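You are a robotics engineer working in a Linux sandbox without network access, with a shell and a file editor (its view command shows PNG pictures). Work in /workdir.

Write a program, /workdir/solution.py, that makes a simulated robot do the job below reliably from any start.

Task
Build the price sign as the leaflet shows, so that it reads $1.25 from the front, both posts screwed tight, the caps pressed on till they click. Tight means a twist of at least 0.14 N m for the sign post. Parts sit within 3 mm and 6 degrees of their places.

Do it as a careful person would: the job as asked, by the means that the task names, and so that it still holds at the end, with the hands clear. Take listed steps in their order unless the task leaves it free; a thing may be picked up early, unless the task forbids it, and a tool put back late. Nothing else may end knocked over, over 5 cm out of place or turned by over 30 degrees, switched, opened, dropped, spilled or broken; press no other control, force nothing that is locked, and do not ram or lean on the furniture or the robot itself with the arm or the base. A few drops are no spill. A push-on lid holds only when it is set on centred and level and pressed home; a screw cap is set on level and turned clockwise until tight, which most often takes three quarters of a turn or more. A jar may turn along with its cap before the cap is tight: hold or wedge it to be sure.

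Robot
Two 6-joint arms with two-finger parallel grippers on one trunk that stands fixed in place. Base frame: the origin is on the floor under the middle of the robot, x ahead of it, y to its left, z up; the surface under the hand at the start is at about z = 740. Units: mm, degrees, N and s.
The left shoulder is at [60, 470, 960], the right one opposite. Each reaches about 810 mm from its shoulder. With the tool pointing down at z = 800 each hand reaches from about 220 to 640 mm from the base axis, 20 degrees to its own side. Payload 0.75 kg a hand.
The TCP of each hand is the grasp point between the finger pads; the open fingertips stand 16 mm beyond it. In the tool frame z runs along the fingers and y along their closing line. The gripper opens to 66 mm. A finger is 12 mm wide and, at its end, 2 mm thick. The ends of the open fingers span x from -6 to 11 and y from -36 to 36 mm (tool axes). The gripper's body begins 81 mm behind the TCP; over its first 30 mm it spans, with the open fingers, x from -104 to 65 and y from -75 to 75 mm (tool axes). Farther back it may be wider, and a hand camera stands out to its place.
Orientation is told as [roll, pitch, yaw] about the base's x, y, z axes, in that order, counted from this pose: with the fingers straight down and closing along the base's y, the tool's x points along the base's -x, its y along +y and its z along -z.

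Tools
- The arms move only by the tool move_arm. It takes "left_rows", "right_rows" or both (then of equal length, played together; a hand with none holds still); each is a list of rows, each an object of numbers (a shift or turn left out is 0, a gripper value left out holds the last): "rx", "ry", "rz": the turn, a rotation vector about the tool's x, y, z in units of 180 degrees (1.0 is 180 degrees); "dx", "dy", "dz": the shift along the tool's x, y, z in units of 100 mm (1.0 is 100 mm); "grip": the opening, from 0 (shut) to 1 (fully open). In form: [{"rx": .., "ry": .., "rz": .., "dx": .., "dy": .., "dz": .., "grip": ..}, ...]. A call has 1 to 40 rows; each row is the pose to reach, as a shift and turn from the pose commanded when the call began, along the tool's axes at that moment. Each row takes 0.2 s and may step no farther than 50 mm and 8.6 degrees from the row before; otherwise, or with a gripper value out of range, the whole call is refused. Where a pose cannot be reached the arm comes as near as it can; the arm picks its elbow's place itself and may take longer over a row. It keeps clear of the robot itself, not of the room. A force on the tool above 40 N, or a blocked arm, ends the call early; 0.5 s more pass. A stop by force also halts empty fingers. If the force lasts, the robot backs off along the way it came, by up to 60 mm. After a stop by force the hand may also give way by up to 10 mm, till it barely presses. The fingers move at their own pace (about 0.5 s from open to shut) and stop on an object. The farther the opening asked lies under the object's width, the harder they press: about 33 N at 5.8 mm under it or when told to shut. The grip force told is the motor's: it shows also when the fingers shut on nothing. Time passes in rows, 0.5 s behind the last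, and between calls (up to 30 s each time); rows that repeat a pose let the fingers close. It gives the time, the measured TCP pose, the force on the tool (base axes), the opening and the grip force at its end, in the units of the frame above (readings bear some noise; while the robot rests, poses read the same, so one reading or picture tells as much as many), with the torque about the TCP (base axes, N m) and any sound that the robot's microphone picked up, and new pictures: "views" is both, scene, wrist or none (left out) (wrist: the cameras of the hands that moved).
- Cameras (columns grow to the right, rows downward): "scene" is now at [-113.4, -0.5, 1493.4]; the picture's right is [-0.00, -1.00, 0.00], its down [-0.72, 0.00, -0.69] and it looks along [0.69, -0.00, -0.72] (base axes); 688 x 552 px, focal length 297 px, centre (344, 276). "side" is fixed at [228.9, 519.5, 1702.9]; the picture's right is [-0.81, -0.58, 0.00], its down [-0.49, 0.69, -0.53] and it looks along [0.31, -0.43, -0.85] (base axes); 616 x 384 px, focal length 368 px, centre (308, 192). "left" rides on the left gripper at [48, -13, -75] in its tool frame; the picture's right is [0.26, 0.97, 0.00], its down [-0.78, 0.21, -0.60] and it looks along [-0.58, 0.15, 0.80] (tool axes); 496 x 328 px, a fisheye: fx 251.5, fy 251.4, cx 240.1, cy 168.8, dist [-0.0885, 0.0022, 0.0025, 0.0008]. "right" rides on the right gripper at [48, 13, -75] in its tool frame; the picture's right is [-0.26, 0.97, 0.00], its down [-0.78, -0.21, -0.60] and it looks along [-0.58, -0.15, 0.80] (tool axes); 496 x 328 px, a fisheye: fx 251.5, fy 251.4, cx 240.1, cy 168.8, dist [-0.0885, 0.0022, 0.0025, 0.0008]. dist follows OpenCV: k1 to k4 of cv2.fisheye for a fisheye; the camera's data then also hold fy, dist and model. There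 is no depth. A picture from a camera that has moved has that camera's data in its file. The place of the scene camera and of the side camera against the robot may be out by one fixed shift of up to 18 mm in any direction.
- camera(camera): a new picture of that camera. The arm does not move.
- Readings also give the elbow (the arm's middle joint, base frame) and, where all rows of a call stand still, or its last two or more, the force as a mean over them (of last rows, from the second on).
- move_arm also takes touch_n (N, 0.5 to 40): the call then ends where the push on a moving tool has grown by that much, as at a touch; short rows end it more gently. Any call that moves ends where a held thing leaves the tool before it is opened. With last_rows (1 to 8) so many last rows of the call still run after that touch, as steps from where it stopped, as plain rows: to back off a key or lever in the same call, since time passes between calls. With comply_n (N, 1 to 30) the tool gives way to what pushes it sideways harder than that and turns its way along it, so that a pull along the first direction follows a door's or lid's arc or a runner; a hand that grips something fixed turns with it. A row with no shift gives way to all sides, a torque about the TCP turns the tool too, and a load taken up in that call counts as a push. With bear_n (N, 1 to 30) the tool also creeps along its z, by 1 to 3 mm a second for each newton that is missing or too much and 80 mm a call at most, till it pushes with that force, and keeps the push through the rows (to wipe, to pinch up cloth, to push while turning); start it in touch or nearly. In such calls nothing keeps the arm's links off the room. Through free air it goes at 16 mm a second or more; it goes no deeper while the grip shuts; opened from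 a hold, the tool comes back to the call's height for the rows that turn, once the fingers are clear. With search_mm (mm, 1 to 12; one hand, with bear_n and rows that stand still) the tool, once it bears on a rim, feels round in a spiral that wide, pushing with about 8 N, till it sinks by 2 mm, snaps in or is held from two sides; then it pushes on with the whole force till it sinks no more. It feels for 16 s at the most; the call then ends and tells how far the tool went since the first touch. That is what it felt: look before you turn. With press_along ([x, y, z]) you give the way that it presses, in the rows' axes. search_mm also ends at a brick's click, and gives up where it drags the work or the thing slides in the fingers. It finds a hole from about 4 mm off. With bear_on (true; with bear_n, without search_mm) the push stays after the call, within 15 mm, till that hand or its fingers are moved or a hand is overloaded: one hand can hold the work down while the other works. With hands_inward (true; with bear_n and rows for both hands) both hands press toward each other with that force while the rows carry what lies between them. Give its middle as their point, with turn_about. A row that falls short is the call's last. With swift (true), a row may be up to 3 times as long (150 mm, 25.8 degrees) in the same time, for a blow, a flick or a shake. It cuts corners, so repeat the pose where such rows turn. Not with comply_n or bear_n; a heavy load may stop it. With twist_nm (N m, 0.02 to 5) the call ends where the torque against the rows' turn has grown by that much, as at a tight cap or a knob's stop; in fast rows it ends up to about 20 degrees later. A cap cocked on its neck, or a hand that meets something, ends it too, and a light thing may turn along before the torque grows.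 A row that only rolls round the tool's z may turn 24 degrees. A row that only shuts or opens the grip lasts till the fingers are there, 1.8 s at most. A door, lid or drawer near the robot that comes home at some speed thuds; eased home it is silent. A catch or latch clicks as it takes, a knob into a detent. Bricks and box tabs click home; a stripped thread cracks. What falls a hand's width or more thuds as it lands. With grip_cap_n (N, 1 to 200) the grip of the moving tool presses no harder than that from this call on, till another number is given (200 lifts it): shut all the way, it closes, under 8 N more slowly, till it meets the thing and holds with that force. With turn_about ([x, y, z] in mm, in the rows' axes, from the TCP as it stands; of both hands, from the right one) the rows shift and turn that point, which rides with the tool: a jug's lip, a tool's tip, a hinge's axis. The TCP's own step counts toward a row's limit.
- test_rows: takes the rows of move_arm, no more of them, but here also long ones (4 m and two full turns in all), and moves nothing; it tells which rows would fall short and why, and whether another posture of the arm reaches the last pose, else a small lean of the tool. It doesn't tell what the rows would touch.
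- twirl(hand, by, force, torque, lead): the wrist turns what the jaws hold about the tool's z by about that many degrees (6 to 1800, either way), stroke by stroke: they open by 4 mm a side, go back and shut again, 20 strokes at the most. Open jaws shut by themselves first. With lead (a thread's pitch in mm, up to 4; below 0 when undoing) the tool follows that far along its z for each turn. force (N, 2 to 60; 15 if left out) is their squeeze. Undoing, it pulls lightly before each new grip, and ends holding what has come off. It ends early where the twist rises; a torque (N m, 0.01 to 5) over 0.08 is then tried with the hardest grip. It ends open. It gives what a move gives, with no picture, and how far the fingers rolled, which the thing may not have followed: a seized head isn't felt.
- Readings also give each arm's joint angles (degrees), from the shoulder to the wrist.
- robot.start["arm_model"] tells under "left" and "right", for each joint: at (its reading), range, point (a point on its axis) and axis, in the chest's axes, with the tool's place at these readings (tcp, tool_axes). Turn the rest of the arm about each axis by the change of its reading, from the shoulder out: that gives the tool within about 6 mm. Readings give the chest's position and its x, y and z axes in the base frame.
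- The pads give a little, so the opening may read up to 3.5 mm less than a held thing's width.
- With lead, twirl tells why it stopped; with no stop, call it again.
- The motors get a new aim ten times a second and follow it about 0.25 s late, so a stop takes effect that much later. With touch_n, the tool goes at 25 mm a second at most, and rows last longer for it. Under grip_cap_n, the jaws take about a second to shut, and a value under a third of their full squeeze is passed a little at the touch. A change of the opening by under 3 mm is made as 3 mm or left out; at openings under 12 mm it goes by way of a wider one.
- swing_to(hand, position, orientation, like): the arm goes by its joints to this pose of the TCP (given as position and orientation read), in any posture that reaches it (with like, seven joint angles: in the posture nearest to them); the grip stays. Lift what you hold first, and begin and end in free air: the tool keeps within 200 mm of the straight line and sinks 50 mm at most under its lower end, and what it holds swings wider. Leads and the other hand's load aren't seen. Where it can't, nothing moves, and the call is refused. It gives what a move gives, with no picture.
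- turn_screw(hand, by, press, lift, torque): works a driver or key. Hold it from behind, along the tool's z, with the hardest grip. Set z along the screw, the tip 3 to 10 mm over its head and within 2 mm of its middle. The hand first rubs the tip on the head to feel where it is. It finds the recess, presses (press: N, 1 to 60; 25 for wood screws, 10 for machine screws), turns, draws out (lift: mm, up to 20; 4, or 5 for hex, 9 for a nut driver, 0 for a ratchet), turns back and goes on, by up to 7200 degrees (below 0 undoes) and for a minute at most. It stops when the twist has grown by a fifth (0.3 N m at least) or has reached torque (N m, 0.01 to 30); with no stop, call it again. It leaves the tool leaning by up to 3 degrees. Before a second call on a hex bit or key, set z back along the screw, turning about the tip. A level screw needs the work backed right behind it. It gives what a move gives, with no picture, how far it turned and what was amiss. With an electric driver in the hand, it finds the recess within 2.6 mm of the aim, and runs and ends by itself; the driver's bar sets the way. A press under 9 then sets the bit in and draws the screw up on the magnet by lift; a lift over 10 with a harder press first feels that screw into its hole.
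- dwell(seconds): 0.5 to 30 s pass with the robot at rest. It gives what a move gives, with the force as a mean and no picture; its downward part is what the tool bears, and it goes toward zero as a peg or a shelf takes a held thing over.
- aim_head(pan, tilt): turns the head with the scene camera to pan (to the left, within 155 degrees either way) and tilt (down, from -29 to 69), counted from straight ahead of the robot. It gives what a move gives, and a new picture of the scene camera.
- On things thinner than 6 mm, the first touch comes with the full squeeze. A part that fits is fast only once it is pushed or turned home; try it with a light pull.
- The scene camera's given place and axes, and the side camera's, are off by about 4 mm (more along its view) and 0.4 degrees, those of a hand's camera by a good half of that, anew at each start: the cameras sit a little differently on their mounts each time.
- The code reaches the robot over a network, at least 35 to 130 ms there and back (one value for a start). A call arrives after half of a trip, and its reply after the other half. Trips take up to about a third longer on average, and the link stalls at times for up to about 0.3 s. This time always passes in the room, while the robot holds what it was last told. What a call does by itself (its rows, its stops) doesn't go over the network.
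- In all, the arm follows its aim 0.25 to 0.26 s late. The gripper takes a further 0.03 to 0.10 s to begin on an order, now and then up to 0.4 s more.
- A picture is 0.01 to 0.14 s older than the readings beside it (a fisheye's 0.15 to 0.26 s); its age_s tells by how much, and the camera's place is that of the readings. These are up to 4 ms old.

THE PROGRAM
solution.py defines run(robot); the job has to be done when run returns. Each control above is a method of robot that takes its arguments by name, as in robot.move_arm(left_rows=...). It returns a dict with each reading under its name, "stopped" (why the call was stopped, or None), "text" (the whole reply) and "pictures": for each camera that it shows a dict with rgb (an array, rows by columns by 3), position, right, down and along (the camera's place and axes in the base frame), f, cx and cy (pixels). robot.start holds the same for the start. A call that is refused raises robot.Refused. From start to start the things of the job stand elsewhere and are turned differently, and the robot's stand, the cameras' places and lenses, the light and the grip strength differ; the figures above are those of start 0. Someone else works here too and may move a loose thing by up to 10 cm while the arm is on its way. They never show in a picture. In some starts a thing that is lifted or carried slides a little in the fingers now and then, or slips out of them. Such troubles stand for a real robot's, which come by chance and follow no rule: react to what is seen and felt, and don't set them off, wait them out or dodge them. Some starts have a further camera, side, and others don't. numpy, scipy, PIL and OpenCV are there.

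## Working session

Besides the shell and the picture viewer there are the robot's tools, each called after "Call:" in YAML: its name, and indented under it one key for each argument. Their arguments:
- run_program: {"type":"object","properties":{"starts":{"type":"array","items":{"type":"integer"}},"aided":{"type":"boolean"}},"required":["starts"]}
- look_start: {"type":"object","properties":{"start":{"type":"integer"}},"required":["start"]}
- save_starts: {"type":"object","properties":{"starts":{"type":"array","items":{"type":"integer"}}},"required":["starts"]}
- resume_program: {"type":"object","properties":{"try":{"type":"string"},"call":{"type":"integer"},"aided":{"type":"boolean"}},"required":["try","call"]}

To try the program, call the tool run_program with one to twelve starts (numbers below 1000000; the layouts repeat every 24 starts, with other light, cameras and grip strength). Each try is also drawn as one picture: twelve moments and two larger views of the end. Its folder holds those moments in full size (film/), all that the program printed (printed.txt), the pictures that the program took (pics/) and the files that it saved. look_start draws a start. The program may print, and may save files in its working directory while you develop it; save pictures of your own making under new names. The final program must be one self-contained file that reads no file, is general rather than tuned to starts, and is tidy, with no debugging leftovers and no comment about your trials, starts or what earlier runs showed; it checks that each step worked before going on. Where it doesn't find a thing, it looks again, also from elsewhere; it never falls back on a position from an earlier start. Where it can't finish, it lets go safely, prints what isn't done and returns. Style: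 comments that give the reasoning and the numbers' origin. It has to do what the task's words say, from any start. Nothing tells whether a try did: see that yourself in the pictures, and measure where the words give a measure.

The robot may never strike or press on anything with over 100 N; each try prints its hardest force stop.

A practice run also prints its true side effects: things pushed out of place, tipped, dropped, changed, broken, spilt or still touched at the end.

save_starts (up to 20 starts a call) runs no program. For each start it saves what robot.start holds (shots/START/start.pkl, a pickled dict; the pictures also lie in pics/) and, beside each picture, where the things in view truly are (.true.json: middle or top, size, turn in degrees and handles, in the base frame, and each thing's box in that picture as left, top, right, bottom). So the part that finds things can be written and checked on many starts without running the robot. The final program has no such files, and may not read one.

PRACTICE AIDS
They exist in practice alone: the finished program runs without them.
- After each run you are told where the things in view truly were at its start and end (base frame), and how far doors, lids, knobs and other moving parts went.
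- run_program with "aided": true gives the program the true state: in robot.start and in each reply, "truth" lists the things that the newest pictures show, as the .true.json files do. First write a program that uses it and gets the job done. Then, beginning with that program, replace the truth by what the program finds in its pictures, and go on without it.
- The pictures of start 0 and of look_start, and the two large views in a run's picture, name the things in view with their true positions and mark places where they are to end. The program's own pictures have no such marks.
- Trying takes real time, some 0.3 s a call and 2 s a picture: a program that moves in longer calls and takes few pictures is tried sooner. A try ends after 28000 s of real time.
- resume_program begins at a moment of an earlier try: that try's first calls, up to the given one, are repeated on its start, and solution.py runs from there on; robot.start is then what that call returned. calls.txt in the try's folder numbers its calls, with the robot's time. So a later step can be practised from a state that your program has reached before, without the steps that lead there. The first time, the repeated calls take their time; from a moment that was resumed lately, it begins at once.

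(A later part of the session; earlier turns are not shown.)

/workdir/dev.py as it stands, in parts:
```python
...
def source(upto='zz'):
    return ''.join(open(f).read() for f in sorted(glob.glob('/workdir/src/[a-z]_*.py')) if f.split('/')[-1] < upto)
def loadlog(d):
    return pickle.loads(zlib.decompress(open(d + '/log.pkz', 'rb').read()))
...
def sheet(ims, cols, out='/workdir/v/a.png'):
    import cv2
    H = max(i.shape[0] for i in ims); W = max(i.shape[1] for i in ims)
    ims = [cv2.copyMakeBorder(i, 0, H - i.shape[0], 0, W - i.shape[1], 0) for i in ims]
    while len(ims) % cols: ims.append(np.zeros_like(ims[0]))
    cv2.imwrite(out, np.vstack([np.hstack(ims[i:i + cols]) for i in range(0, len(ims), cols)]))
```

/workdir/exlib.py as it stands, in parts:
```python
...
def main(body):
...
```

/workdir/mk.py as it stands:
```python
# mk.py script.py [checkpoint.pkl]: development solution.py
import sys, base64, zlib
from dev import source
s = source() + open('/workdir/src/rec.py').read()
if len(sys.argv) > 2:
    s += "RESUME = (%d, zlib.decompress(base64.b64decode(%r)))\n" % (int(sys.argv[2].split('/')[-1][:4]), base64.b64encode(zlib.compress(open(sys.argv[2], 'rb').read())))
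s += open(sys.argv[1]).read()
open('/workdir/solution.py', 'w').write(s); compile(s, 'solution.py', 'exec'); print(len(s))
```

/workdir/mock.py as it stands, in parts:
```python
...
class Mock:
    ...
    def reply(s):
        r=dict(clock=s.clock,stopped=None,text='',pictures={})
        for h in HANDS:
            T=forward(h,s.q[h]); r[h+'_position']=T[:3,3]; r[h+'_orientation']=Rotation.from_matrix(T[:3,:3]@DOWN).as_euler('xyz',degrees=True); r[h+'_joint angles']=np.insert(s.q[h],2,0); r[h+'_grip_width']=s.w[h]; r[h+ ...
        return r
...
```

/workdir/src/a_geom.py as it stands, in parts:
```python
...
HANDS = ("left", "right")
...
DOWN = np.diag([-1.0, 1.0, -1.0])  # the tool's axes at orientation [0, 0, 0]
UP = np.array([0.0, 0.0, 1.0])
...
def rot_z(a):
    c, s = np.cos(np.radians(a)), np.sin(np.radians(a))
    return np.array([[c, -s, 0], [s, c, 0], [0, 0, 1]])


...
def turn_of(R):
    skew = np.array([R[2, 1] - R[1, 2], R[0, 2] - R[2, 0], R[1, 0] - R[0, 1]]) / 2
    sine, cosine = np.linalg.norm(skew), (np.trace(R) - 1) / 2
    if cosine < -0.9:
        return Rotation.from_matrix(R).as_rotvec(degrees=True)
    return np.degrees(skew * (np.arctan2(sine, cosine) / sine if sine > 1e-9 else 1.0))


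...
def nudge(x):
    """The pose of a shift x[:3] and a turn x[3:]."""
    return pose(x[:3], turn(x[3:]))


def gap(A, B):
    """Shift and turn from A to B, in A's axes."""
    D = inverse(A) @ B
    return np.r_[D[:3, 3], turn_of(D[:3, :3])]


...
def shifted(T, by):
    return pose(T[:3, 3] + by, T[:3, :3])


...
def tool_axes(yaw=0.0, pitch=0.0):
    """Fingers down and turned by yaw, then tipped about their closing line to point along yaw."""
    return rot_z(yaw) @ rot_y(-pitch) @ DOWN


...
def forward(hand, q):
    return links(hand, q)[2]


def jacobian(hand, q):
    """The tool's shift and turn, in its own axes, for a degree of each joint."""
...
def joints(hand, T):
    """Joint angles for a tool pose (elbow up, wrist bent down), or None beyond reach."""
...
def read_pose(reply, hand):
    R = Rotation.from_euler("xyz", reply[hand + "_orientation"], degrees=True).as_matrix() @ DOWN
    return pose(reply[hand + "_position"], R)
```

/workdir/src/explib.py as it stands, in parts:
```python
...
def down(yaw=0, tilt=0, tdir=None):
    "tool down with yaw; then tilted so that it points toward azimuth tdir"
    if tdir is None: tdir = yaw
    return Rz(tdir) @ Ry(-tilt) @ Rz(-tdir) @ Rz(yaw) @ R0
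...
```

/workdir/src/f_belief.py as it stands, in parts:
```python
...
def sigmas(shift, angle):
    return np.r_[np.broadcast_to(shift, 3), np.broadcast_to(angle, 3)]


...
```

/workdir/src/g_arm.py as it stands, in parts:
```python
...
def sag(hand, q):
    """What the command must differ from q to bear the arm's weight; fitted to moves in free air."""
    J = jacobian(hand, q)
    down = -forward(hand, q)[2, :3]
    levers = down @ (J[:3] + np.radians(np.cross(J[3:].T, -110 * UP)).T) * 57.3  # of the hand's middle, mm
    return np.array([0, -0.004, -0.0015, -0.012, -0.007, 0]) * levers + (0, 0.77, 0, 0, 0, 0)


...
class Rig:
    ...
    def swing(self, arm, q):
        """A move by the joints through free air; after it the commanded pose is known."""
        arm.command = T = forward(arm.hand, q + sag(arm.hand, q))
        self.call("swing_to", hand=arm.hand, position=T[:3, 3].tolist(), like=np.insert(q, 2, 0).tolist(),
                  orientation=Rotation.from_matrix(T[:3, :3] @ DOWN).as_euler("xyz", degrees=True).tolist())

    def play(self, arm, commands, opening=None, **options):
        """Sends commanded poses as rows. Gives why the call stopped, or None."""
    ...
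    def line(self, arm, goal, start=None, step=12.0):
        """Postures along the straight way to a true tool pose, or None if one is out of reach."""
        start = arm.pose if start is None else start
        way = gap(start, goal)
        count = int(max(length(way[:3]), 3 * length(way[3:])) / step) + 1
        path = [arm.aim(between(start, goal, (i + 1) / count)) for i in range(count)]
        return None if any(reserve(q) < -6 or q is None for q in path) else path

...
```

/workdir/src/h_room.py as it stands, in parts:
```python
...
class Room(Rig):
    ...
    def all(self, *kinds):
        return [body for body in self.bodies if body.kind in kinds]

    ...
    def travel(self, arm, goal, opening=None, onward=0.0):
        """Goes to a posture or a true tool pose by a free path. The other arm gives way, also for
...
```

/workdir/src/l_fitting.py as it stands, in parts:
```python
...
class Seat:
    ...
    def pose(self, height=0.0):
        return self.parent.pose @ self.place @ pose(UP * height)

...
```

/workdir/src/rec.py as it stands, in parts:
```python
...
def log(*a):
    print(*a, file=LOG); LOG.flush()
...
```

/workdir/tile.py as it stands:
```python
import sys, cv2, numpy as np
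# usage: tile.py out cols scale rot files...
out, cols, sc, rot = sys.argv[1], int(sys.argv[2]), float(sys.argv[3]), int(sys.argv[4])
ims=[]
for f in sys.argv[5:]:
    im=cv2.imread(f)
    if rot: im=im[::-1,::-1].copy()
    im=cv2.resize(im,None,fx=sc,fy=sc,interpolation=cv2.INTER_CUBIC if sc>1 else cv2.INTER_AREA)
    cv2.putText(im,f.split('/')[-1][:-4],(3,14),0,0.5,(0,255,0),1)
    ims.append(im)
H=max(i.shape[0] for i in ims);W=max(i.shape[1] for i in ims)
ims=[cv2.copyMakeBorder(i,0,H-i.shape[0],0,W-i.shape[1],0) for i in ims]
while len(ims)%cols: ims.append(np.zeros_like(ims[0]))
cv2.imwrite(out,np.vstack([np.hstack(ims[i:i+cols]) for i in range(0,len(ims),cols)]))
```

```bash
cd /workdir && for s in 0 23; do grep -B12 '^Traceback' runs/013_start$s/log.txt | cut -c1-260; done; for s in 11 14; do grep -B6 '^Traceback' runs/013_start$s/log.txt | cut -c1-260; done;  grep -B32 '^Traceback' runs/013_start2/log.txt | grep -v '^  look'| cut -c1-300
```

```text
  #199 t=274.8 move_arm {'twist_nm': 3} -> p[262.4, 190.0, 787.9] o[0.1, -47.3, -158.0] F[-7.9, 7.8, 2.0] T[0.2, -0.19, 0.27] w24.7 | left joints allow a turn about the tool's z of: [20.0, -320.0]
== checkpoint tight0 at call 202 t=278.7
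  look #205 left 0.2s: base 0.86/122 s3.1 d2.1, rack 0.91/100 s5.0 d4.0, tile rail 0.92/181 s1.7 d0.3, tile 0.56/47 s2.1 d0.4, tile 0.64/38 s0.8 d0.2, tile 0.67/43 s1.4 d0.2, post 0.94/184 s4.0 d0.9
  look #208 left 0.2s: base 0.82/138 s2.6 d1.1, rack 0.91/69 s3.1 d2.1, tile rail 0.88/168 s1.4 d0.4, grooved rail 0.82/69 s1.9 d0.7, tile 0.63/53 s0.5 d0.1, tile 0.82/44 s1.2 d0.3, tile 0.79/42 s0.5 d0.1, tile 0.63/36 s1.1 d0.2, post 0.91/198 s1.8 d0.3
  #214 t=296.2 move_arm {'twist_nm': 3} -> p[466.5, 90.4, 780.8] o[-1.8, -44.0, -87.4] F[-8.1, 4.4, 2.5] T[0.11, -0.19, 0.46] w24.7 | left joints allow a turn about the tool's z of: [60.0, -280.0]
  #215 t=298.0 move_arm {'twist_nm': 3} -> p[466.5, 92.0, 780.6] o[-2.5, -44.0, -96.3] F[-10.0, 3.1, 1.9] T[0.0, -0.27, 0.63] w24.7 | left joints allow a turn about the tool's z of: [60.0, -280.0]
  #216 t=299.8 move_arm {'twist_nm': 3} -> p[466.0, 91.2, 780.6] o[-2.5, -43.8, -106.7] F[-8.2, 1.8, 0.1] T[-0.03, -0.21, 0.5] w23.9 | left joints allow a turn about the tool's z of: [60.0, -280.0]
  #217 t=301.6 move_arm {'twist_nm': 3} -> p[464.6, 90.0, 780.1] o[-2.3, -43.6, -117.3] F[-11.4, 3.3, 1.7] T[-0.01, -0.16, 0.27] w22.8 | left joints allow a turn about the tool's z of: [60.0, -280.0]
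== checkpoint tight1 at call 220 t=306.4
>take #220 t=306.4 ('left', 'tile rail', array([20.,  0., 11.]), 180, 0)
  look #223 left 0.2s: base 0.99/160 s3.3 d2.0, rack 0.81/50 s1.7 d1.2, tile rail 0.75/310 s6.6 d2.2, grooved rail 0.97/152 s2.8 d0.6, point tile 0.72/16 s0.2 d0.1, post 0.88/51 s1.5 d0.3
  look #226 left 0.1s: base 0.97/158 s4.3 d1.0, tile rail 0.80/301 s4.6 d0.9, grooved rail 0.99/57 s1.0 d0.2, post 0.92/24 s0.8 d0.1
Traceback (most recent call last):
>take #198 t=279.7 ('right', 'tile rail', array([-80.,   0.,  11.]), 0, 0)
  look #201 right 0.2s: rack 0.98/121 s3.6 d4.3, tile rail 0.90/366 s2.9 d2.8, tile 0.60/26 s1.4 d0.4, point tile 0.82/75 s1.1 d0.3
  look #204 right 0.1s: rack 1.00/127 s3.1 d2.0, tile rail 0.92/384 s2.5 d0.9, point tile 0.79/67 s0.9 d0.3
  look #211 right 0.3s: rack 0.97/130 s2.3 d1.6, tile rail 0.88/321 s2.2 d0.6, point tile 0.83/73 s1.0 d0.3
<take #211 t=294.8 (21.5, array([-2.65,  0.21, -1.6 ,  1.34, -0.63, -0.63]))
  look #214 right 0.2s: base 0.91/98 s1.7 d1.3, tile rail 0.85/314 s1.0 d0.1, grooved rail 0.89/49 s1.3 d1.2
  #216 t=307.9 move_arm {'touch_n': 15} -> p[326.7, -99.0, 757.9] o[2.8, -0.2, 102.6] F[2.8, 4.5, 10.7] T[-0.45, -0.09, 0.03] w21.5 | right joints allow a turn about the tool's z of: [220.0, -120.0] / stops so far: 1
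>lay #217 t=309.1 ('tile rail', array([301.04, -19.83, 740.21]), np.float64(105.2))
  look #220 right 0.2s: base 1.00/168 s1.5 d1.4, tile rail 0.86/358 s2.5 d2.1, grooved rail 0.89/76 s0.9 d0.5
>take #220 t=311.8 ('left', 'tile rail', array([20.,  0., 11.]), 180, 0)
  look #224 left 0.2s: base 0.99/162 s2.1 d1.4, rack 0.96/28 s0.9 d0.7, tile rail 0.61/316 s4.5 d1.6, grooved rail 0.81/77 s1.0 d0.3, post 0.96/91 s0.7 d0.1
  look #227 left 0.1s: base 0.99/156 s1.9 d0.9, tile rail 0.62/298 s5.5 d1.6, grooved rail 0.88/20 s0.2 d0.1, post 0.87/74 s1.0 d0.2
Traceback (most recent call last):
<roll #158 t=221.6 (-154, np.float64(-153.5), 'lag 1.20', array([471.53, 116.56, 850.71]), 11.6)
<roll #159 t=222.4 (-164, np.float64(-163.8), 'lag 1.40', array([471.58, 116.36, 850.61]), 11.6)
== checkpoint post112 at call 162 t=226.4
>take #162 t=226.4 ('left', 'post', array([ 1.73,  1.  , 93.  ]), 210, 0)
  look #165 left 0.2s: base 0.71/63 s5.0 d6.9, stand 0.00/119 s9.0 d0.0, header card 0.97/74 s4.3 d3.0, tile rail 0.48/83 s2.1 d1.0, foot card 0.86/73 s5.1 d2.5, post 0.30/90 s0.6 d0.0, post 0.97/125 s3.0 d1.9
Traceback (most recent call last):
<roll #121 t=167.9 (-154, np.float64(-52.9), 'lag 0.00', array([465.71, 100.19, 848.29]), 11.7)
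<roll #122 t=168.7 (-65, np.float64(-62.9), 'lag 1.90', array([465.79, 100.09, 848.28]), 11.7)
== checkpoint post112 at call 125 t=173.1
>take #125 t=173.1 ('left', 'post', array([ 1.  ,  1.73, 93.  ]), 240, 0)
  look #128 left 0.3s: base 0.70/121 s5.0 d3.4, stand 0.54/56 s1.6 d1.5, header card 0.63/54 s1.0 d0.2, foot card 0.75/29 s0.7 d0.3, cap 0.75/16 s3.5 d2.6, post 0.96/62 s1.8 d1.7, post 0.40/94 s5.5 d0.0
Traceback (most recent call last):
Traceback (most recent call last):
```

```bash
cd /workdir && python tile.py v/a.png 2 0.8 0 runs/013_start0/dbg/0223_left.jpg runs/013_start0/dbg/0226_left.jpg runs/013_start11/dbg/0165_left.jpg runs/013_start14/dbg/0128_left.jpg; tail -12 runs/013_start0/calls.txt | cut -c1-200
```

```text
221 311.1 s move_arm
222 312.1 s dwell
223 312.2 s camera
224 314.1 s move_arm
225 315.1 s dwell
226 315.2 s camera
227 316.5 s move_arm
228 317.7 s move_arm
229 319.3 s move_arm
230 320.9 s move_arm
231 322.8 s move_arm
232 323.9 s move_arm
```

View /workdir/v/a.png

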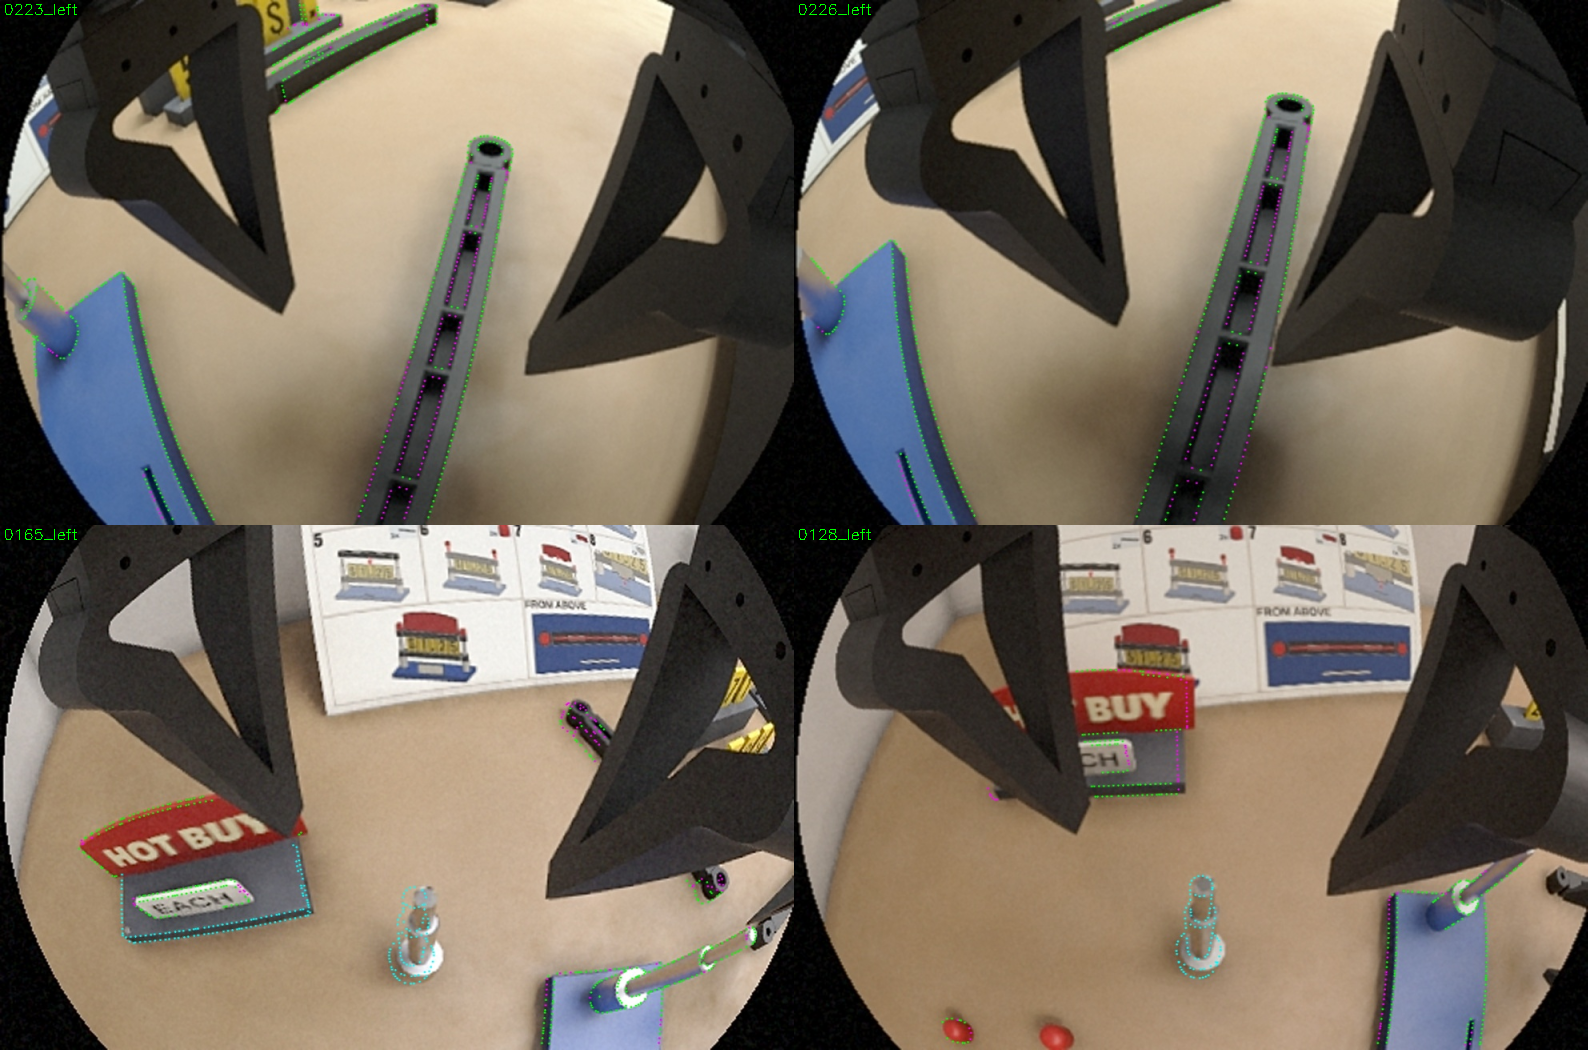

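```bash
cd /workdir && cat > t15.py <<'E'
from dev import *; exec(source())
def moves(d):
    """yield (n, hand, cmd poses list, reply, prev reply, kw)"""
    L=[e for e in loadlog(d) if e[0]!='note']; cmd={}; prev=L[0][2]; out=[]
    for n,(name,kw,r) in enumerate(L):
        if name=='swing_to':
            cmd[kw['hand']]=pose(kw['position'],Rotation.from_euler('xyz',kw['orientation'],degrees=True).as_matrix()@DOWN)
        if name=='move_arm':
            h='left' if 'left_rows' in kw else 'right'
            C=[cmd[h]@nudge(np.array([w.get(k,0) for k in("dx","dy","dz","rx","ry","rz")])*sigmas(100.,180.)) for w in kw[h+'_rows']]
            out.append((n,h,[cmd[h]]+C,r,prev,kw)); cmd[h]=read_pose(r,h) if r['stopped'] else C[-1]
        if 'left_position' in r: prev=r
    return out
if __name__=='__main__':
    for n,h,C,r,prev,kw in moves(sys.argv[1]):
        if int(sys.argv[2])<=n<=int(sys.argv[3]):
            q=joints(h,read_pose(r,h)); qc=joints(h,C[-1])
            print(n,h,len(C)-1,r[h+'_position'],r[h+'_orientation'],r[h+'_contact_force'],r[h+'_grip_width'],'q',q.round(0),'cmd-q-sag',qc-q-sag(h,q))
E
python t15.py runs/013_start0 221 232; python t15.py runs/013_start23 222 234
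```

```text
221 left 19 [307.1, -2.9, 814.5] [2.7, 1.7, -74.9] [0.6, -1.2, 4.0] 65.7 q [ 64.  46.  65.  -3.  70. -10.] cmd-q-sag [ 0.22  1.41  1.96  0.26 -0.95 -0.82]
224 left 5 [307.4, -2.1, 787.1] [2.8, 2.1, -74.9] [-0.7, 2.3, 2.2] 41.0 q [ 64.  49.  66.  -3.  67. -10.] cmd-q-sag [ 0.15  1.12  2.21  0.76 -1.11 -1.28]
227 left 3 [306.3, -2.6, 785.6] [2.6, 1.9, -74.9] [6.7, -13.2, -4.3] 41.0 q [ 64.  49.  66.  -3.  66. -10.] cmd-q-sag [ 0.09 -0.38  1.97  0.52 -0.68 -1.31]
228 left 3 [307.1, -2.3, 786.1] [2.8, 1.9, -75.0] [5.6, -13.5, -3.9] 41.0 q [ 64.  49.  66.  -3.  66. -10.] cmd-q-sag [ 0.1  -0.32  1.95  0.74 -0.74 -1.28]
229 left 5 [311.8, -6.4, 776.8] [3.3, 0.6, -75.2] [2.1, -1.2, 20.0] 40.7 q [ 63.  50.  66.  -4.  64. -10.] cmd-q-sag [ 0.28  2.63  2.4   1.07 -1.25 -1.17]
230 left 5 [313.9, -7.6, 776.9] [3.3, 0.1, -75.1] [4.4, -5.3, 17.5] 40.7 q [ 63.  50.  66.  -4.  64. -10.] cmd-q-sag [ 0.46  2.61  2.54  0.96 -0.96 -1.07]
231 left 6 [315.5, -9.0, 776.8] [3.5, -0.2, -74.9] [4.7, -7.3, 14.2] 40.3 q [ 63.  50.  65.  -4.  64. -10.] cmd-q-sag [ 0.5   2.43  2.89  1.12 -0.8  -1.31]
232 left 2 [305.3, -13.1, 776.0] [2.9, -0.1, -75.8] [1.9, -4.3, 16.8] 0.0 q [ 64.  50.  65.  -3.  64. -10.] cmd-q-sag [-0.45  2.41  2.77  0.48 -0.88 -1.08]
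222 left 19 [307.2, 0.5, 811.7] [2.2, 1.8, -74.5] [0.2, -0.4, 2.9] 65.9 q [ 63.  46.  66.  -3.  69. -10.] cmd-q-sag [-0.3   1.16  2.01  0.55 -0.8  -1.37]
225 left 4 [310.7, 2.6, 787.0] [1.9, 1.7, -74.2] [-0.1, -1.5, 2.6] 41.0 q [ 63.  48.  67.  -2.  66. -11.] cmd-q-sag [-0.19  1.27  2.07  0.59 -0.89 -1.51]
228 left 4 [310.0, 6.0, 783.0] [1.9, 2.1, -74.3] [6.5, -11.7, -4.4] 41.0 q [ 63.  48.  68.  -3.  65. -11.] cmd-q-sag [ 0.09 -0.35  1.49  0.74 -0.51 -1.6 ]
229 left 4 [310.7, 4.9, 784.2] [1.9, 2.0, -74.4] [6.8, -13.0, -5.4] 41.0 q [ 63.  48.  68.  -2.  66. -11.] cmd-q-sag [ 0.1  -0.42  1.88  0.72 -0.75 -1.46]
230 left 5 [316.3, -0.6, 777.6] [2.3, 0.3, -74.6] [-0.5, 3.2, 22.6] 40.9 q [ 62.  49.  67.  -3.  63. -11.] cmd-q-sag [ 0.35  2.73  2.55  0.81 -1.31 -1.14]
231 left 5 [318.4, -2.3, 777.6] [2.6, -0.1, -74.6] [2.5, -3.2, 18.7] 40.7 q [ 62.  49.  67.  -3.  63. -11.] cmd-q-sag [ 0.39  2.56  2.92  1.05 -1.1  -1.21]
232 left 6 [318.9, -1.8, 777.5] [2.5, -0.1, -74.4] [4.3, -4.7, 19.3] 40.7 q [ 62.  49.  67.  -3.  63. -11.] cmd-q-sag [ 0.5   2.58  2.87  0.94 -1.09 -1.25]
233 left 2 [308.0, -6.7, 776.5] [2.0, 0.0, -75.4] [-0.2, -4.3, 17.8] 0.0 q [ 63.  50.  67.  -2.  63. -11.] cmd-q-sag [-0.6   2.5   2.83  0.41 -1.17 -1.11]
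```

```bash
cd /workdir && python - <<'E'
from t15 import *
for d,ns in (('runs/013_start0',(223,226)),('runs/013_start23',(224,227))):
  L=loadlog(d)
  for e in L:
    if e[0]=='note' and e[2][0] in ns:
        n,name,st=e[2]; q,o,T,C=st['arms']['left']
        for k,P,l in st['bodies']:
            if k=='tile rail': print(n,gap(T,P@pose((20,0,11),DOWN@rot_z(180))), 'true-read',T[:3,3]-forward('left',q)[:3,3],turn_of(T[:3,:3]@forward('left',q)[:3,:3].T), P[:3,3])
  print([ (e[2]['clock'],e[0]) for e in L[:6] if 'clock' in e[2]])
for n,h,C,r,prev,kw in moves('runs/013_start0'):
    if n in (229,):
        for T in C: print(T[:3,3], joints(h,T))
E
python tile.py v/a.png 2 1.0 0 runs/013_start0/film/$(ls runs/013_start0/film | tail -1); ls runs/013_start0/film runs/013_start0
```

```text
223 [  7.29 -10.84  62.85   1.96  -0.27   0.57] true-read [-2.52 -4.15 -0.2 ] [-1.78  0.45  0.79] [299.68 -21.13 739.87]
226 [ 6.75 -9.93 35.45  1.99 -0.59  0.57] true-read [-2.57 -4.22 -0.29] [-1.74  0.43  0.83] [299.67 -21.2  739.92]
[(0.0, 'start'), (1.5, 'swing_to'), (3.1, 'swing_to'), (4.5, 'aim_head')]
224 [ 5.91 -7.52 60.08  2.3  -0.83  0.59] true-read [-2.41 -5.4   0.3 ] [-0.91 -0.38  0.04] [303.03 -18.66 740.16]
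227 [  6.39 -10.23  34.91   2.06  -0.7    1.02] true-read [-2.34 -5.79  0.21] [-0.92 -0.46  0.13] [302.93 -18.12 740.23]
[(0.0, 'start'), (1.6, 'swing_to'), (3.7, 'swing_to'), (5.3, 'aim_head')]
[303.67  -2.57 794.4 ] [ 63.66  47.28  67.51  -2.72  65.69 -11.37]
[310.14  -0.16 779.2 ] [ 63.62  49.99  65.47  -4.76  66.52 -10.12]
[307.95   0.25 773.36] [ 63.63  50.29  66.08  -4.26  65.6  -10.41]
[304.66   0.84 764.59] [ 63.65  50.78  66.94  -3.5   64.24 -10.87]
[302.47   1.22 758.73] [ 63.66  51.14  67.46  -2.98  63.35 -11.21]
[301.36   1.44 755.82] [ 63.66  51.32  67.72  -2.72  62.91 -11.38]
runs/013_start0:
calls.txt
ck
dbg
film
film.png
log.pkz
log.txt
pics
printed.txt
solution.py

runs/013_start0/film:
00_0s.png
01_11s.png
02_36s.png
03_52s.png
04_76s.png
05_94s.png
06_126s.png
07_150s.png
08_193s.png
09_227s.png
10_284s.png
11_324s.png
```

```bash
cd /workdir && cat > t16.py <<'E'
from t15 import *
import pickle,os
def dataset():
    if os.path.exists('/tmp/ds.pkl'): return pickle.load(open('/tmp/ds.pkl','rb'))
    D=[]
    for d in sorted(glob.glob('runs/013_*')+glob.glob('runs/010_*')+glob.glob('runs/005_*')):
        bad={h:False for h in HANDS}
        try: M=moves(d)
        except Exception as e: print(d,e); continue
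        for n,h,C,r,prev,kw in M:
            if r['stopped']: bad[h]=True
            if bad[h]: continue
            q=joints(h,read_pose(r,h)); q0=joints(h,read_pose(prev,h)); QC=[joints(h,c) for c in C]
            if q is None or q0 is None or any(x is None for x in QC): continue
            T=forward(h,q); J=jacobian(h,q); W=np.r_[np.array(r[h+'_contact_force'])@T[:3,:3], np.array(r[h+'_torque'])@T[:3,:3]]
            tau=np.r_[W[:3]*0.0573,W[3:]]@J
            D.append(dict(d=d,n=n,h=h,q=q,q0=q0,QC=np.array(QC),tau=tau,w=r[h+'_grip_width'],gf=r[h+'_grasp_force'],t=r['clock'],t0=prev['clock'],F=np.array(r[h+'_contact_force']),z=T[2,3]))
    pickle.dump(D,open('/tmp/ds.pkl','wb')); return D
if __name__=='__main__':
    D=dataset(); print(len(D))
    def levers(h,q):
        J=jacobian(h,q); down=-forward(h,q)[2,:3]; return down@(J[:3]+np.radians(np.cross(J[3:].T,-110*UP)).T)*57.3
    for j in range(6):
        X=[];Y=[];G=[]
        for e in D:
            q=e['q']; X.append([1,levers(e['h'],q)[j]/100,e['tau'][j],np.sin(np.radians(q[1]+11)) if j==1 else 0, np.sin(np.radians(q[1]+q[2])) if j in(1,2) else 0]); Y.append(e['QC'][-1][j]-q[j]); G.append(e['d']+e['h'])
        X=np.array(X);Y=np.array(Y);G=np.array(G); b=np.linalg.lstsq(X,Y,rcond=None)[0]; r=Y-X@b
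        rr=[];bs=[]
        for g in set(G):
            m=G==g
            if m.sum()>25: bb=np.linalg.lstsq(X[m],Y[m],rcond=None)[0]; rr+=list(Y[m]-X[m]@bb); bs.append(bb[2])
        print(j,b.round(3),'res %.3f'%r.std(),'per arm %.3f'%np.std(rr),'soft',np.round(sorted(bs),2),'tau sd %.2f'%X[:,2].std())
E
python t16.py
```

```text
743
0 [ 0.01 -0.   -0.77  0.    0.  ] res 0.417 per arm 0.363 soft [-0.84 -0.8  -0.73 -0.71 -0.49 -0.  ] tau sd 1.53
1 [-0.6   0.56 -0.14 -2.25 -1.61] res 0.655 per arm 0.597 soft [-0.31 -0.2  -0.14 -0.09 -0.03 -0.  ] tau sd 1.90
2 [ 0.12 -0.66 -0.14  0.    1.38] res 0.424 per arm 0.349 soft [-0.16 -0.15 -0.14 -0.13 -0.12 -0.05] tau sd 2.79
3 [ 0.01 -0.47 -0.7   0.    0.  ] res 0.229 per arm 0.221 soft [-0.73 -0.71 -0.66 -0.65 -0.43 -0.06] tau sd 0.65
4 [ 0.02 -0.16 -0.1   0.    0.  ] res 0.351 per arm 0.336 soft [-0.16 -0.12 -0.11 -0.09 -0.06  0.01] tau sd 1.75
5 [ 0.01 -0.   -2.08  0.    0.  ] res 0.314 per arm 0.299 soft [-4.68 -3.31 -3.17 -2.46 -0.87 -0.04] tau sd 0.05
```

```bash
cd /workdir && cat > t17.py <<'E'
from t16 import *
D=dataset()
import matplotlib; matplotlib.use('Agg'); import matplotlib.pyplot as plt
fig,ax=plt.subplots(2,6,figsize=(20,8))
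for j in range(6):
    x=[];y=[];z=[];c=[]
    for e in D:
        if not e['d'].startswith('runs/013') or e['gf']>2 : continue
        h,q=e['h'],e['q']; T=forward(h,q); J=jacobian(h,q)
        tau=(e['F']@T[:3,:3]*0.0573)@J[:3]
        x.append(q[j]-e['q0'][j]); y.append(e['QC'][-1][j]-q[j]-sag(h,q)[j]); z.append(tau[j]); c.append(q[1])
    x=np.array(x); ax[0,j].scatter(np.arcsinh(x*3),y,c=c,s=8); ax[0,j].set_ylim(-2,2); ax[0,j].grid(); ax[1,j].scatter(z,y,c=c,s=8); ax[1,j].set_ylim(-2,2); ax[1,j].grid()
plt.tight_layout(); plt.savefig('v/a.png',dpi=80)
E
python t17.py
```

```text
Traceback (most recent call last):
  File "/workdir/t17.py", line 3, in <module>
    import matplotlib; matplotlib.use('Agg'); import matplotlib.pyplot as plt
    ^^^^^^^^^^^^^^^^^
ModuleNotFoundError: No module named 'matplotlib'
```

View /workdir/v/a.png

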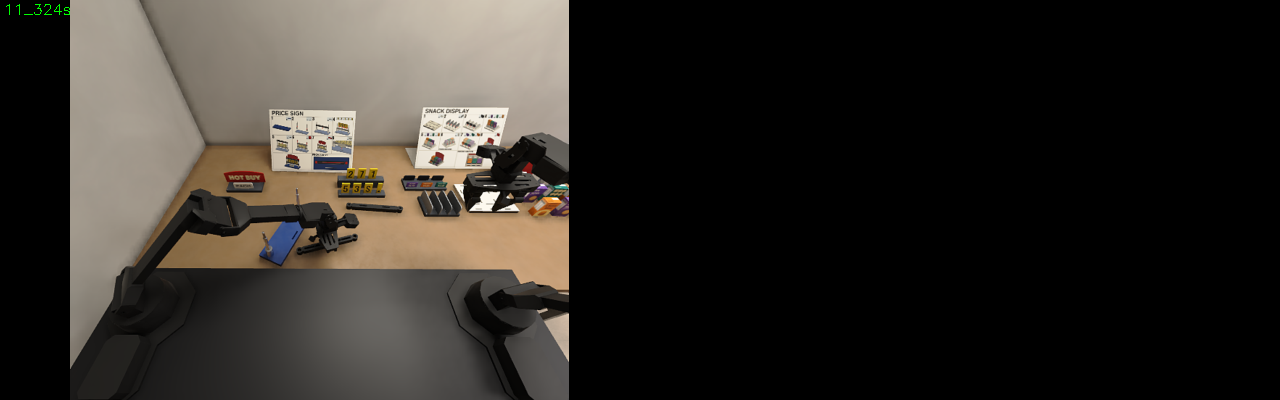

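```bash
cd /workdir && cat >> dev.py <<'E'
def scatter(x, y, xl=None, yl=None, c=None, title='', W=260, H=300, line=False):
    import cv2
    x, y = np.asarray(x, float), np.asarray(y, float); xl = xl or (x.min(), x.max() + 1e-9); yl = yl or (y.min(), y.max() + 1e-9)
    im = np.full((H, W, 3), 255, np.uint8); P = lambda a, b: (int((a - xl[0]) / (xl[1] - xl[0]) * (W - 1)), int((yl[1] - b) / (yl[1] - yl[0]) * (H - 1)))
    def ticks(l): st = 10 ** np.floor(np.log10((l[1] - l[0]) / 2)); st *= 1 if (l[1] - l[0]) / st < 9 else 2 if (l[1] - l[0]) / st < 15 else 5; return np.arange(np.ceil(l[0] / st), l[1] / st) * st
    for t in ticks(xl): cv2.line(im, P(t, yl[0]), P(t, yl[1]), (225,) * 3 if abs(t) > 1e-9 else (150,) * 3); cv2.putText(im, '%g' % t, (P(t, 0)[0] + 1, H - 3), 0, .33, (0, 0, 0))
    for t in ticks(yl): cv2.line(im, P(xl[0], t), P(xl[1], t), (225,) * 3 if abs(t) > 1e-9 else (150,) * 3); cv2.putText(im, '%g' % t, (2, P(0, t)[1] - 1), 0, .33, (0, 0, 0))
    c = np.zeros(len(x)) if c is None else np.asarray(c, float); c = cv2.applyColorMap((255 * (c - c.min()) / (np.ptp(c) + 1e-9)).astype(np.uint8)[None], cv2.COLORMAP_JET)[0]
    for a, b, k in zip(x, y, c): cv2.circle(im, P(a, b), 2, tuple(int(v) for v in k), -1)
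    if line: cv2.polylines(im, [np.array([P(a, b) for a, b in zip(x, y)])], False, (0, 0, 0))
    cv2.putText(im, title, (30, 12), 0, .4, (0, 0, 0)); cv2.rectangle(im, (0, 0), (W - 1, H - 1), (0, 0, 0)); return im
E
cat > t17.py <<'E'
from t16 import *
D=dataset(); A=[];B=[]
for j in range(6):
    x=[];y=[];z=[];c=[]
    for e in D:
        if not e['d'].startswith('runs/013') or e['gf']>2 : continue
        h,q=e['h'],e['q']; T=forward(h,q); J=jacobian(h,q)
        tau=(e['F']@T[:3,:3]*0.0573)@J[:3]
        x.append(q[j]-e['q0'][j]); y.append(e['QC'][-1][j]-q[j]-sag(h,q)[j]); z.append(tau[j]); c.append(q[1])
    A.append(scatter(np.arcsinh(np.array(x)*3),y,None,(-2,2),c,'q%d vs move'%j)); B.append(scatter(z,y,None,(-2,2),c,'vs tau'))
sheet(A+B,6)
E
python t17.py
```

```text
(no output)
```

View /workdir/v/a.png

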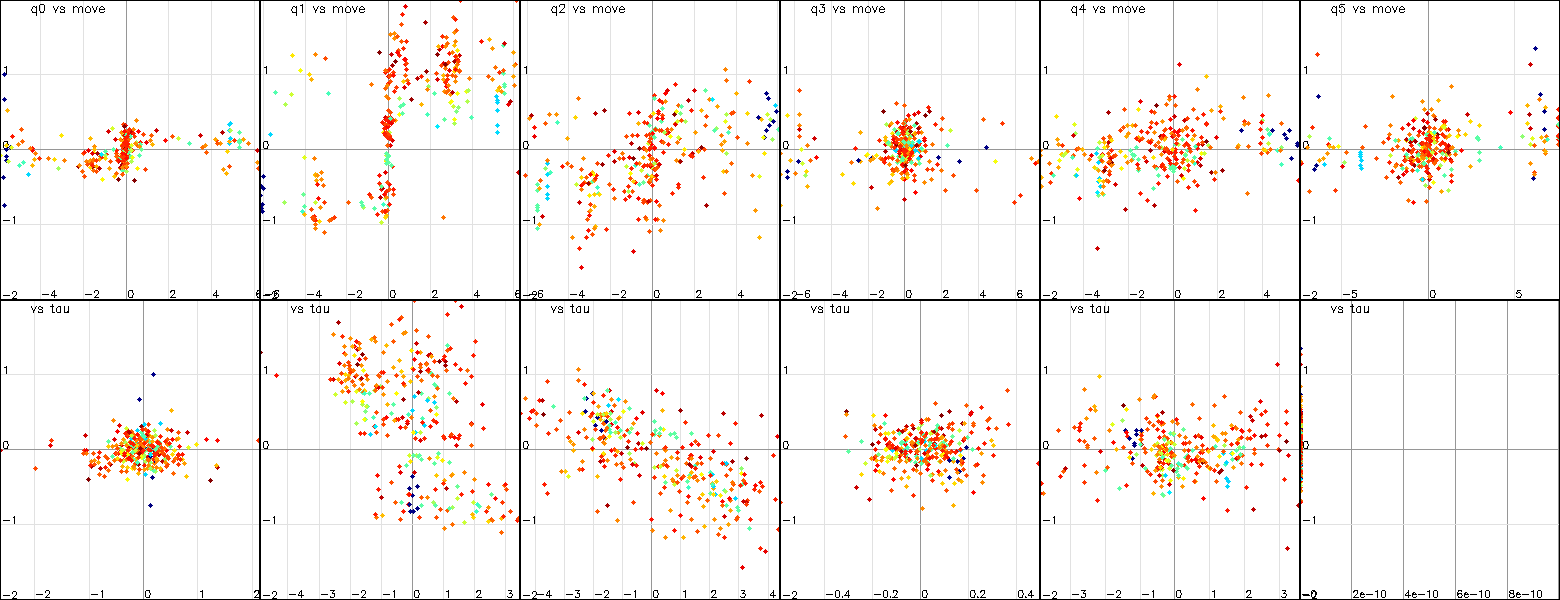

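```bash
cd /workdir && cat > t18.py <<'E'
from t15 import *
M=moves('runs/013_start2'); ims=[]
R=[]
for n,h,C,r,prev,kw in M:
    q=joints(h,read_pose(r,h)); R.append(q-np.delete(r[h+'_joint angles'],2))
print('IK - told',np.std(R,0),np.mean(R,0))
for h0 in HANDS:
  rows=[(r['clock'],joints(h,C[-1])-joints(h,read_pose(r,h))-sag(h,joints(h,read_pose(r,h))),gap(read_pose(r,h),C[-1]),r[h+'_grasp_force'],n) for n,h,C,r,prev,kw in M if h==h0 and joints(h,C[-1]) is not None]
  for j in (0,3,4,5):
    ims.append(scatter([x[0] for x in rows],[x[1][j] for x in rows],(0,330) if h0=='left' else (500,720),(-1.5,1.5),[x[3]>3 for x in rows],h0+' q%d'%j,400,230,True))
sheet(ims,4)
# rest: consecutive readings of the resting arm
L=[e for e in loadlog('runs/013_start2') if e[0]!='note' and 'left_position' in e[2]]
for e in L[150:166]: print(e[0],[k for k in e[1] if 'rows' in k],e[2]['clock'],e[2]['right_position'],e[2]['right_orientation'],e[2]['right_joint angles'],'|',e[2]['left_position'],e[2]['left_orientation'])
E
python t18.py
```

```text
IK - told [0.03 0.04 0.07 0.08 0.07 0.08] [ 0.   -0.02  0.01 -0.01 -0.01  0.05]
move_arm ['left_rows'] 268.9 [274.2, 70.4, 839.5] [-7.9, -62.5, 114.1] [54.8, 41.4, 0.0, 94.4, 97.1, 43.7, -133.0] | [250.5, 154.9, 851.2] [-0.8, -0.1, 135.7]
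move_arm ['left_rows'] 270.1 [274.2, 70.4, 839.4] [-7.9, -62.5, 114.1] [54.8, 41.4, 0.0, 94.4, 97.1, 43.7, -133.0] | [250.5, 153.5, 851.1] [-0.5, 0.1, 135.7]
move_arm ['left_rows'] 273.7 [274.2, 70.4, 839.2] [-7.8, -62.5, 114.1] [54.8, 41.4, 0.0, 94.4, 97.1, 43.7, -133.0] | [250.8, 153.8, 851.1] [-0.5, -0.2, 100.0]
dwell [] 274.9 [274.2, 70.4, 839.1] [-7.8, -62.5, 114.0] [54.8, 41.4, 0.0, 94.4, 97.1, 43.7, -133.0] | [250.8, 153.8, 851.2] [-0.5, -0.2, 100.2]
move_arm ['left_rows'] 276.5 [274.3, 70.6, 838.8] [-7.8, -62.5, 114.0] [54.7, 41.4, 0.0, 94.4, 97.1, 43.7, -133.0] | [250.4, 154.2, 852.2] [-0.6, 0.5, 100.3]
move_arm ['left_rows'] 277.3 [274.3, 70.6, 838.7] [-7.8, -62.5, 114.0] [54.7, 41.4, 0.0, 94.4, 97.1, 43.7, -133.0] | [250.0, 157.2, 850.0] [0.0, -0.1, 100.6]
move_arm ['left_rows'] 278.5 [274.3, 70.5, 838.6] [-7.8, -62.5, 114.0] [54.7, 41.4, 0.0, 94.4, 97.2, 43.7, -133.0] | [250.2, 157.6, 848.7] [0.2, -0.3, 100.7]
move_arm ['left_rows'] 283.7 [274.3, 70.5, 838.3] [-7.7, -62.5, 113.9] [54.7, 41.5, 0.0, 94.4, 97.2, 43.7, -133.0] | [248.4, 158.0, 848.0] [-0.4, -0.6, 148.4]
move_arm ['left_rows'] 284.6 [274.3, 70.4, 838.1] [-7.7, -62.5, 113.9] [54.7, 41.5, 0.0, 94.4, 97.2, 43.7, -133.0] | [248.7, 158.5, 847.9] [-0.3, -0.6, 136.4]
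move_arm ['left_rows'] 285.4 [274.3, 70.4, 838.1] [-7.7, -62.5, 113.9] [54.7, 41.5, 0.0, 94.4, 97.2, 43.7, -133.0] | [248.7, 158.5, 848.0] [-0.3, -0.6, 136.2]
move_arm ['left_rows'] 286.6 [274.3, 70.4, 838.0] [-7.7, -62.5, 113.9] [54.7, 41.5, 0.0, 94.4, 97.2, 43.7, -133.0] | [248.7, 158.5, 848.0] [-0.3, -0.6, 136.2]
move_arm ['left_rows'] 290.2 [274.3, 70.4, 837.8] [-7.6, -62.5, 113.8] [54.7, 41.5, 0.0, 94.4, 97.2, 43.7, -133.0] | [248.8, 158.3, 848.1] [0.1, -0.6, 100.9]
dwell [] 291.3 [274.3, 70.3, 837.8] [-7.6, -62.5, 113.8] [54.7, 41.5, 0.0, 94.4, 97.2, 43.7, -133.0] | [248.9, 158.2, 848.1] [0.1, -0.6, 101.1]
move_arm ['left_rows'] 292.9 [274.3, 70.3, 837.7] [-7.6, -62.5, 113.8] [54.7, 41.6, 0.0, 94.4, 97.2, 43.7, -133.0] | [250.8, 157.1, 851.3] [-0.1, 0.2, 100.3]
move_arm ['left_rows'] 293.7 [274.3, 70.3, 837.6] [-7.6, -62.5, 113.8] [54.7, 41.6, 0.0, 94.4, 97.2, 43.7, -133.0] | [249.9, 157.3, 849.4] [-0.3, 0.0, 100.6]
move_arm ['left_rows'] 294.9 [274.3, 70.3, 837.6] [-7.6, -62.4, 113.8] [54.7, 41.6, 0.0, 94.4, 97.2, 43.7, -133.0] | [250.4, 157.5, 849.0] [-0.2, 0.1, 100.5]
```

View /workdir/v/a.png

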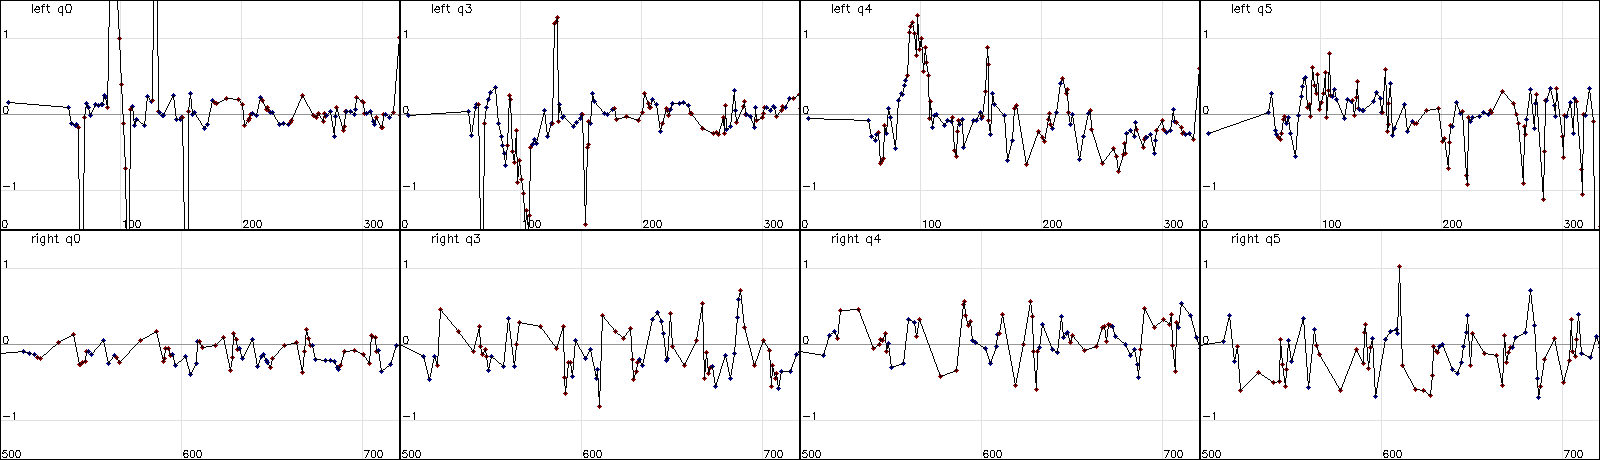

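```bash
cd /workdir && cat > ex6.py <<'E'
JOB = Building
def body(R, r):
    which = int(abs(R.all('base')[0].pose[1, 3])) 
    a = R.right if R.all('base')[0].pose[0, 3] > 500 else R.left
    T = pose((360, 120, 960), tool_axes(65, 40)) if a is R.right else pose((460, 100, 960), tool_axes(-30, 0))
    R.travel(a, T); h = a.hand; Q = joints(h, a.command)
    def go(tag, dq, n=2):
        q0 = joints(h, a.command); R.play(a, [forward(h, q0 + (Q + dq - q0) * (i + 1) / n) for i in range(n)])
        log(tag, r.clock, 'dq', np.array(dq, float), 'q', a.q - Q, 'p', R.reply[h + '_position'], 'F', R.reply[h + '_contact_force'], R.reply[h + '_torque'])
    z = np.zeros(6)
    for i in range(4): go('null', z)
    up = joints(h, shifted(a.command, 25 * UP)) - Q
    for i in range(7): go('up', up, 3); go('down', z, 3)
    for j, st in ((0, .1), (4, .15), (2, .25)):
        for k in (1, 2, 3, 4, 5, 6, 5, 4, 3, 2, 1, 0): go('stair%d' % j, np.eye(6)[j] * st * k, 1)
    for i in range(4):
        go('up', up, 3); R.play(a, [forward(h, Q + up * (1 - (k + 1) / 10)) for k in range(10)]); go('slow', z, 1)
    for i in range(3):
        R.swing(a, a.q); log('swing', r.clock, a.q - Q, R.reply[h + '_position'], R.reply['text'][-200:].replace('\n', '/'))
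run = main(body)
E
cat exlib.py ex6.py > /tmp/ex.py; python mk.py /tmp/ex.py
```

```text
102797
```

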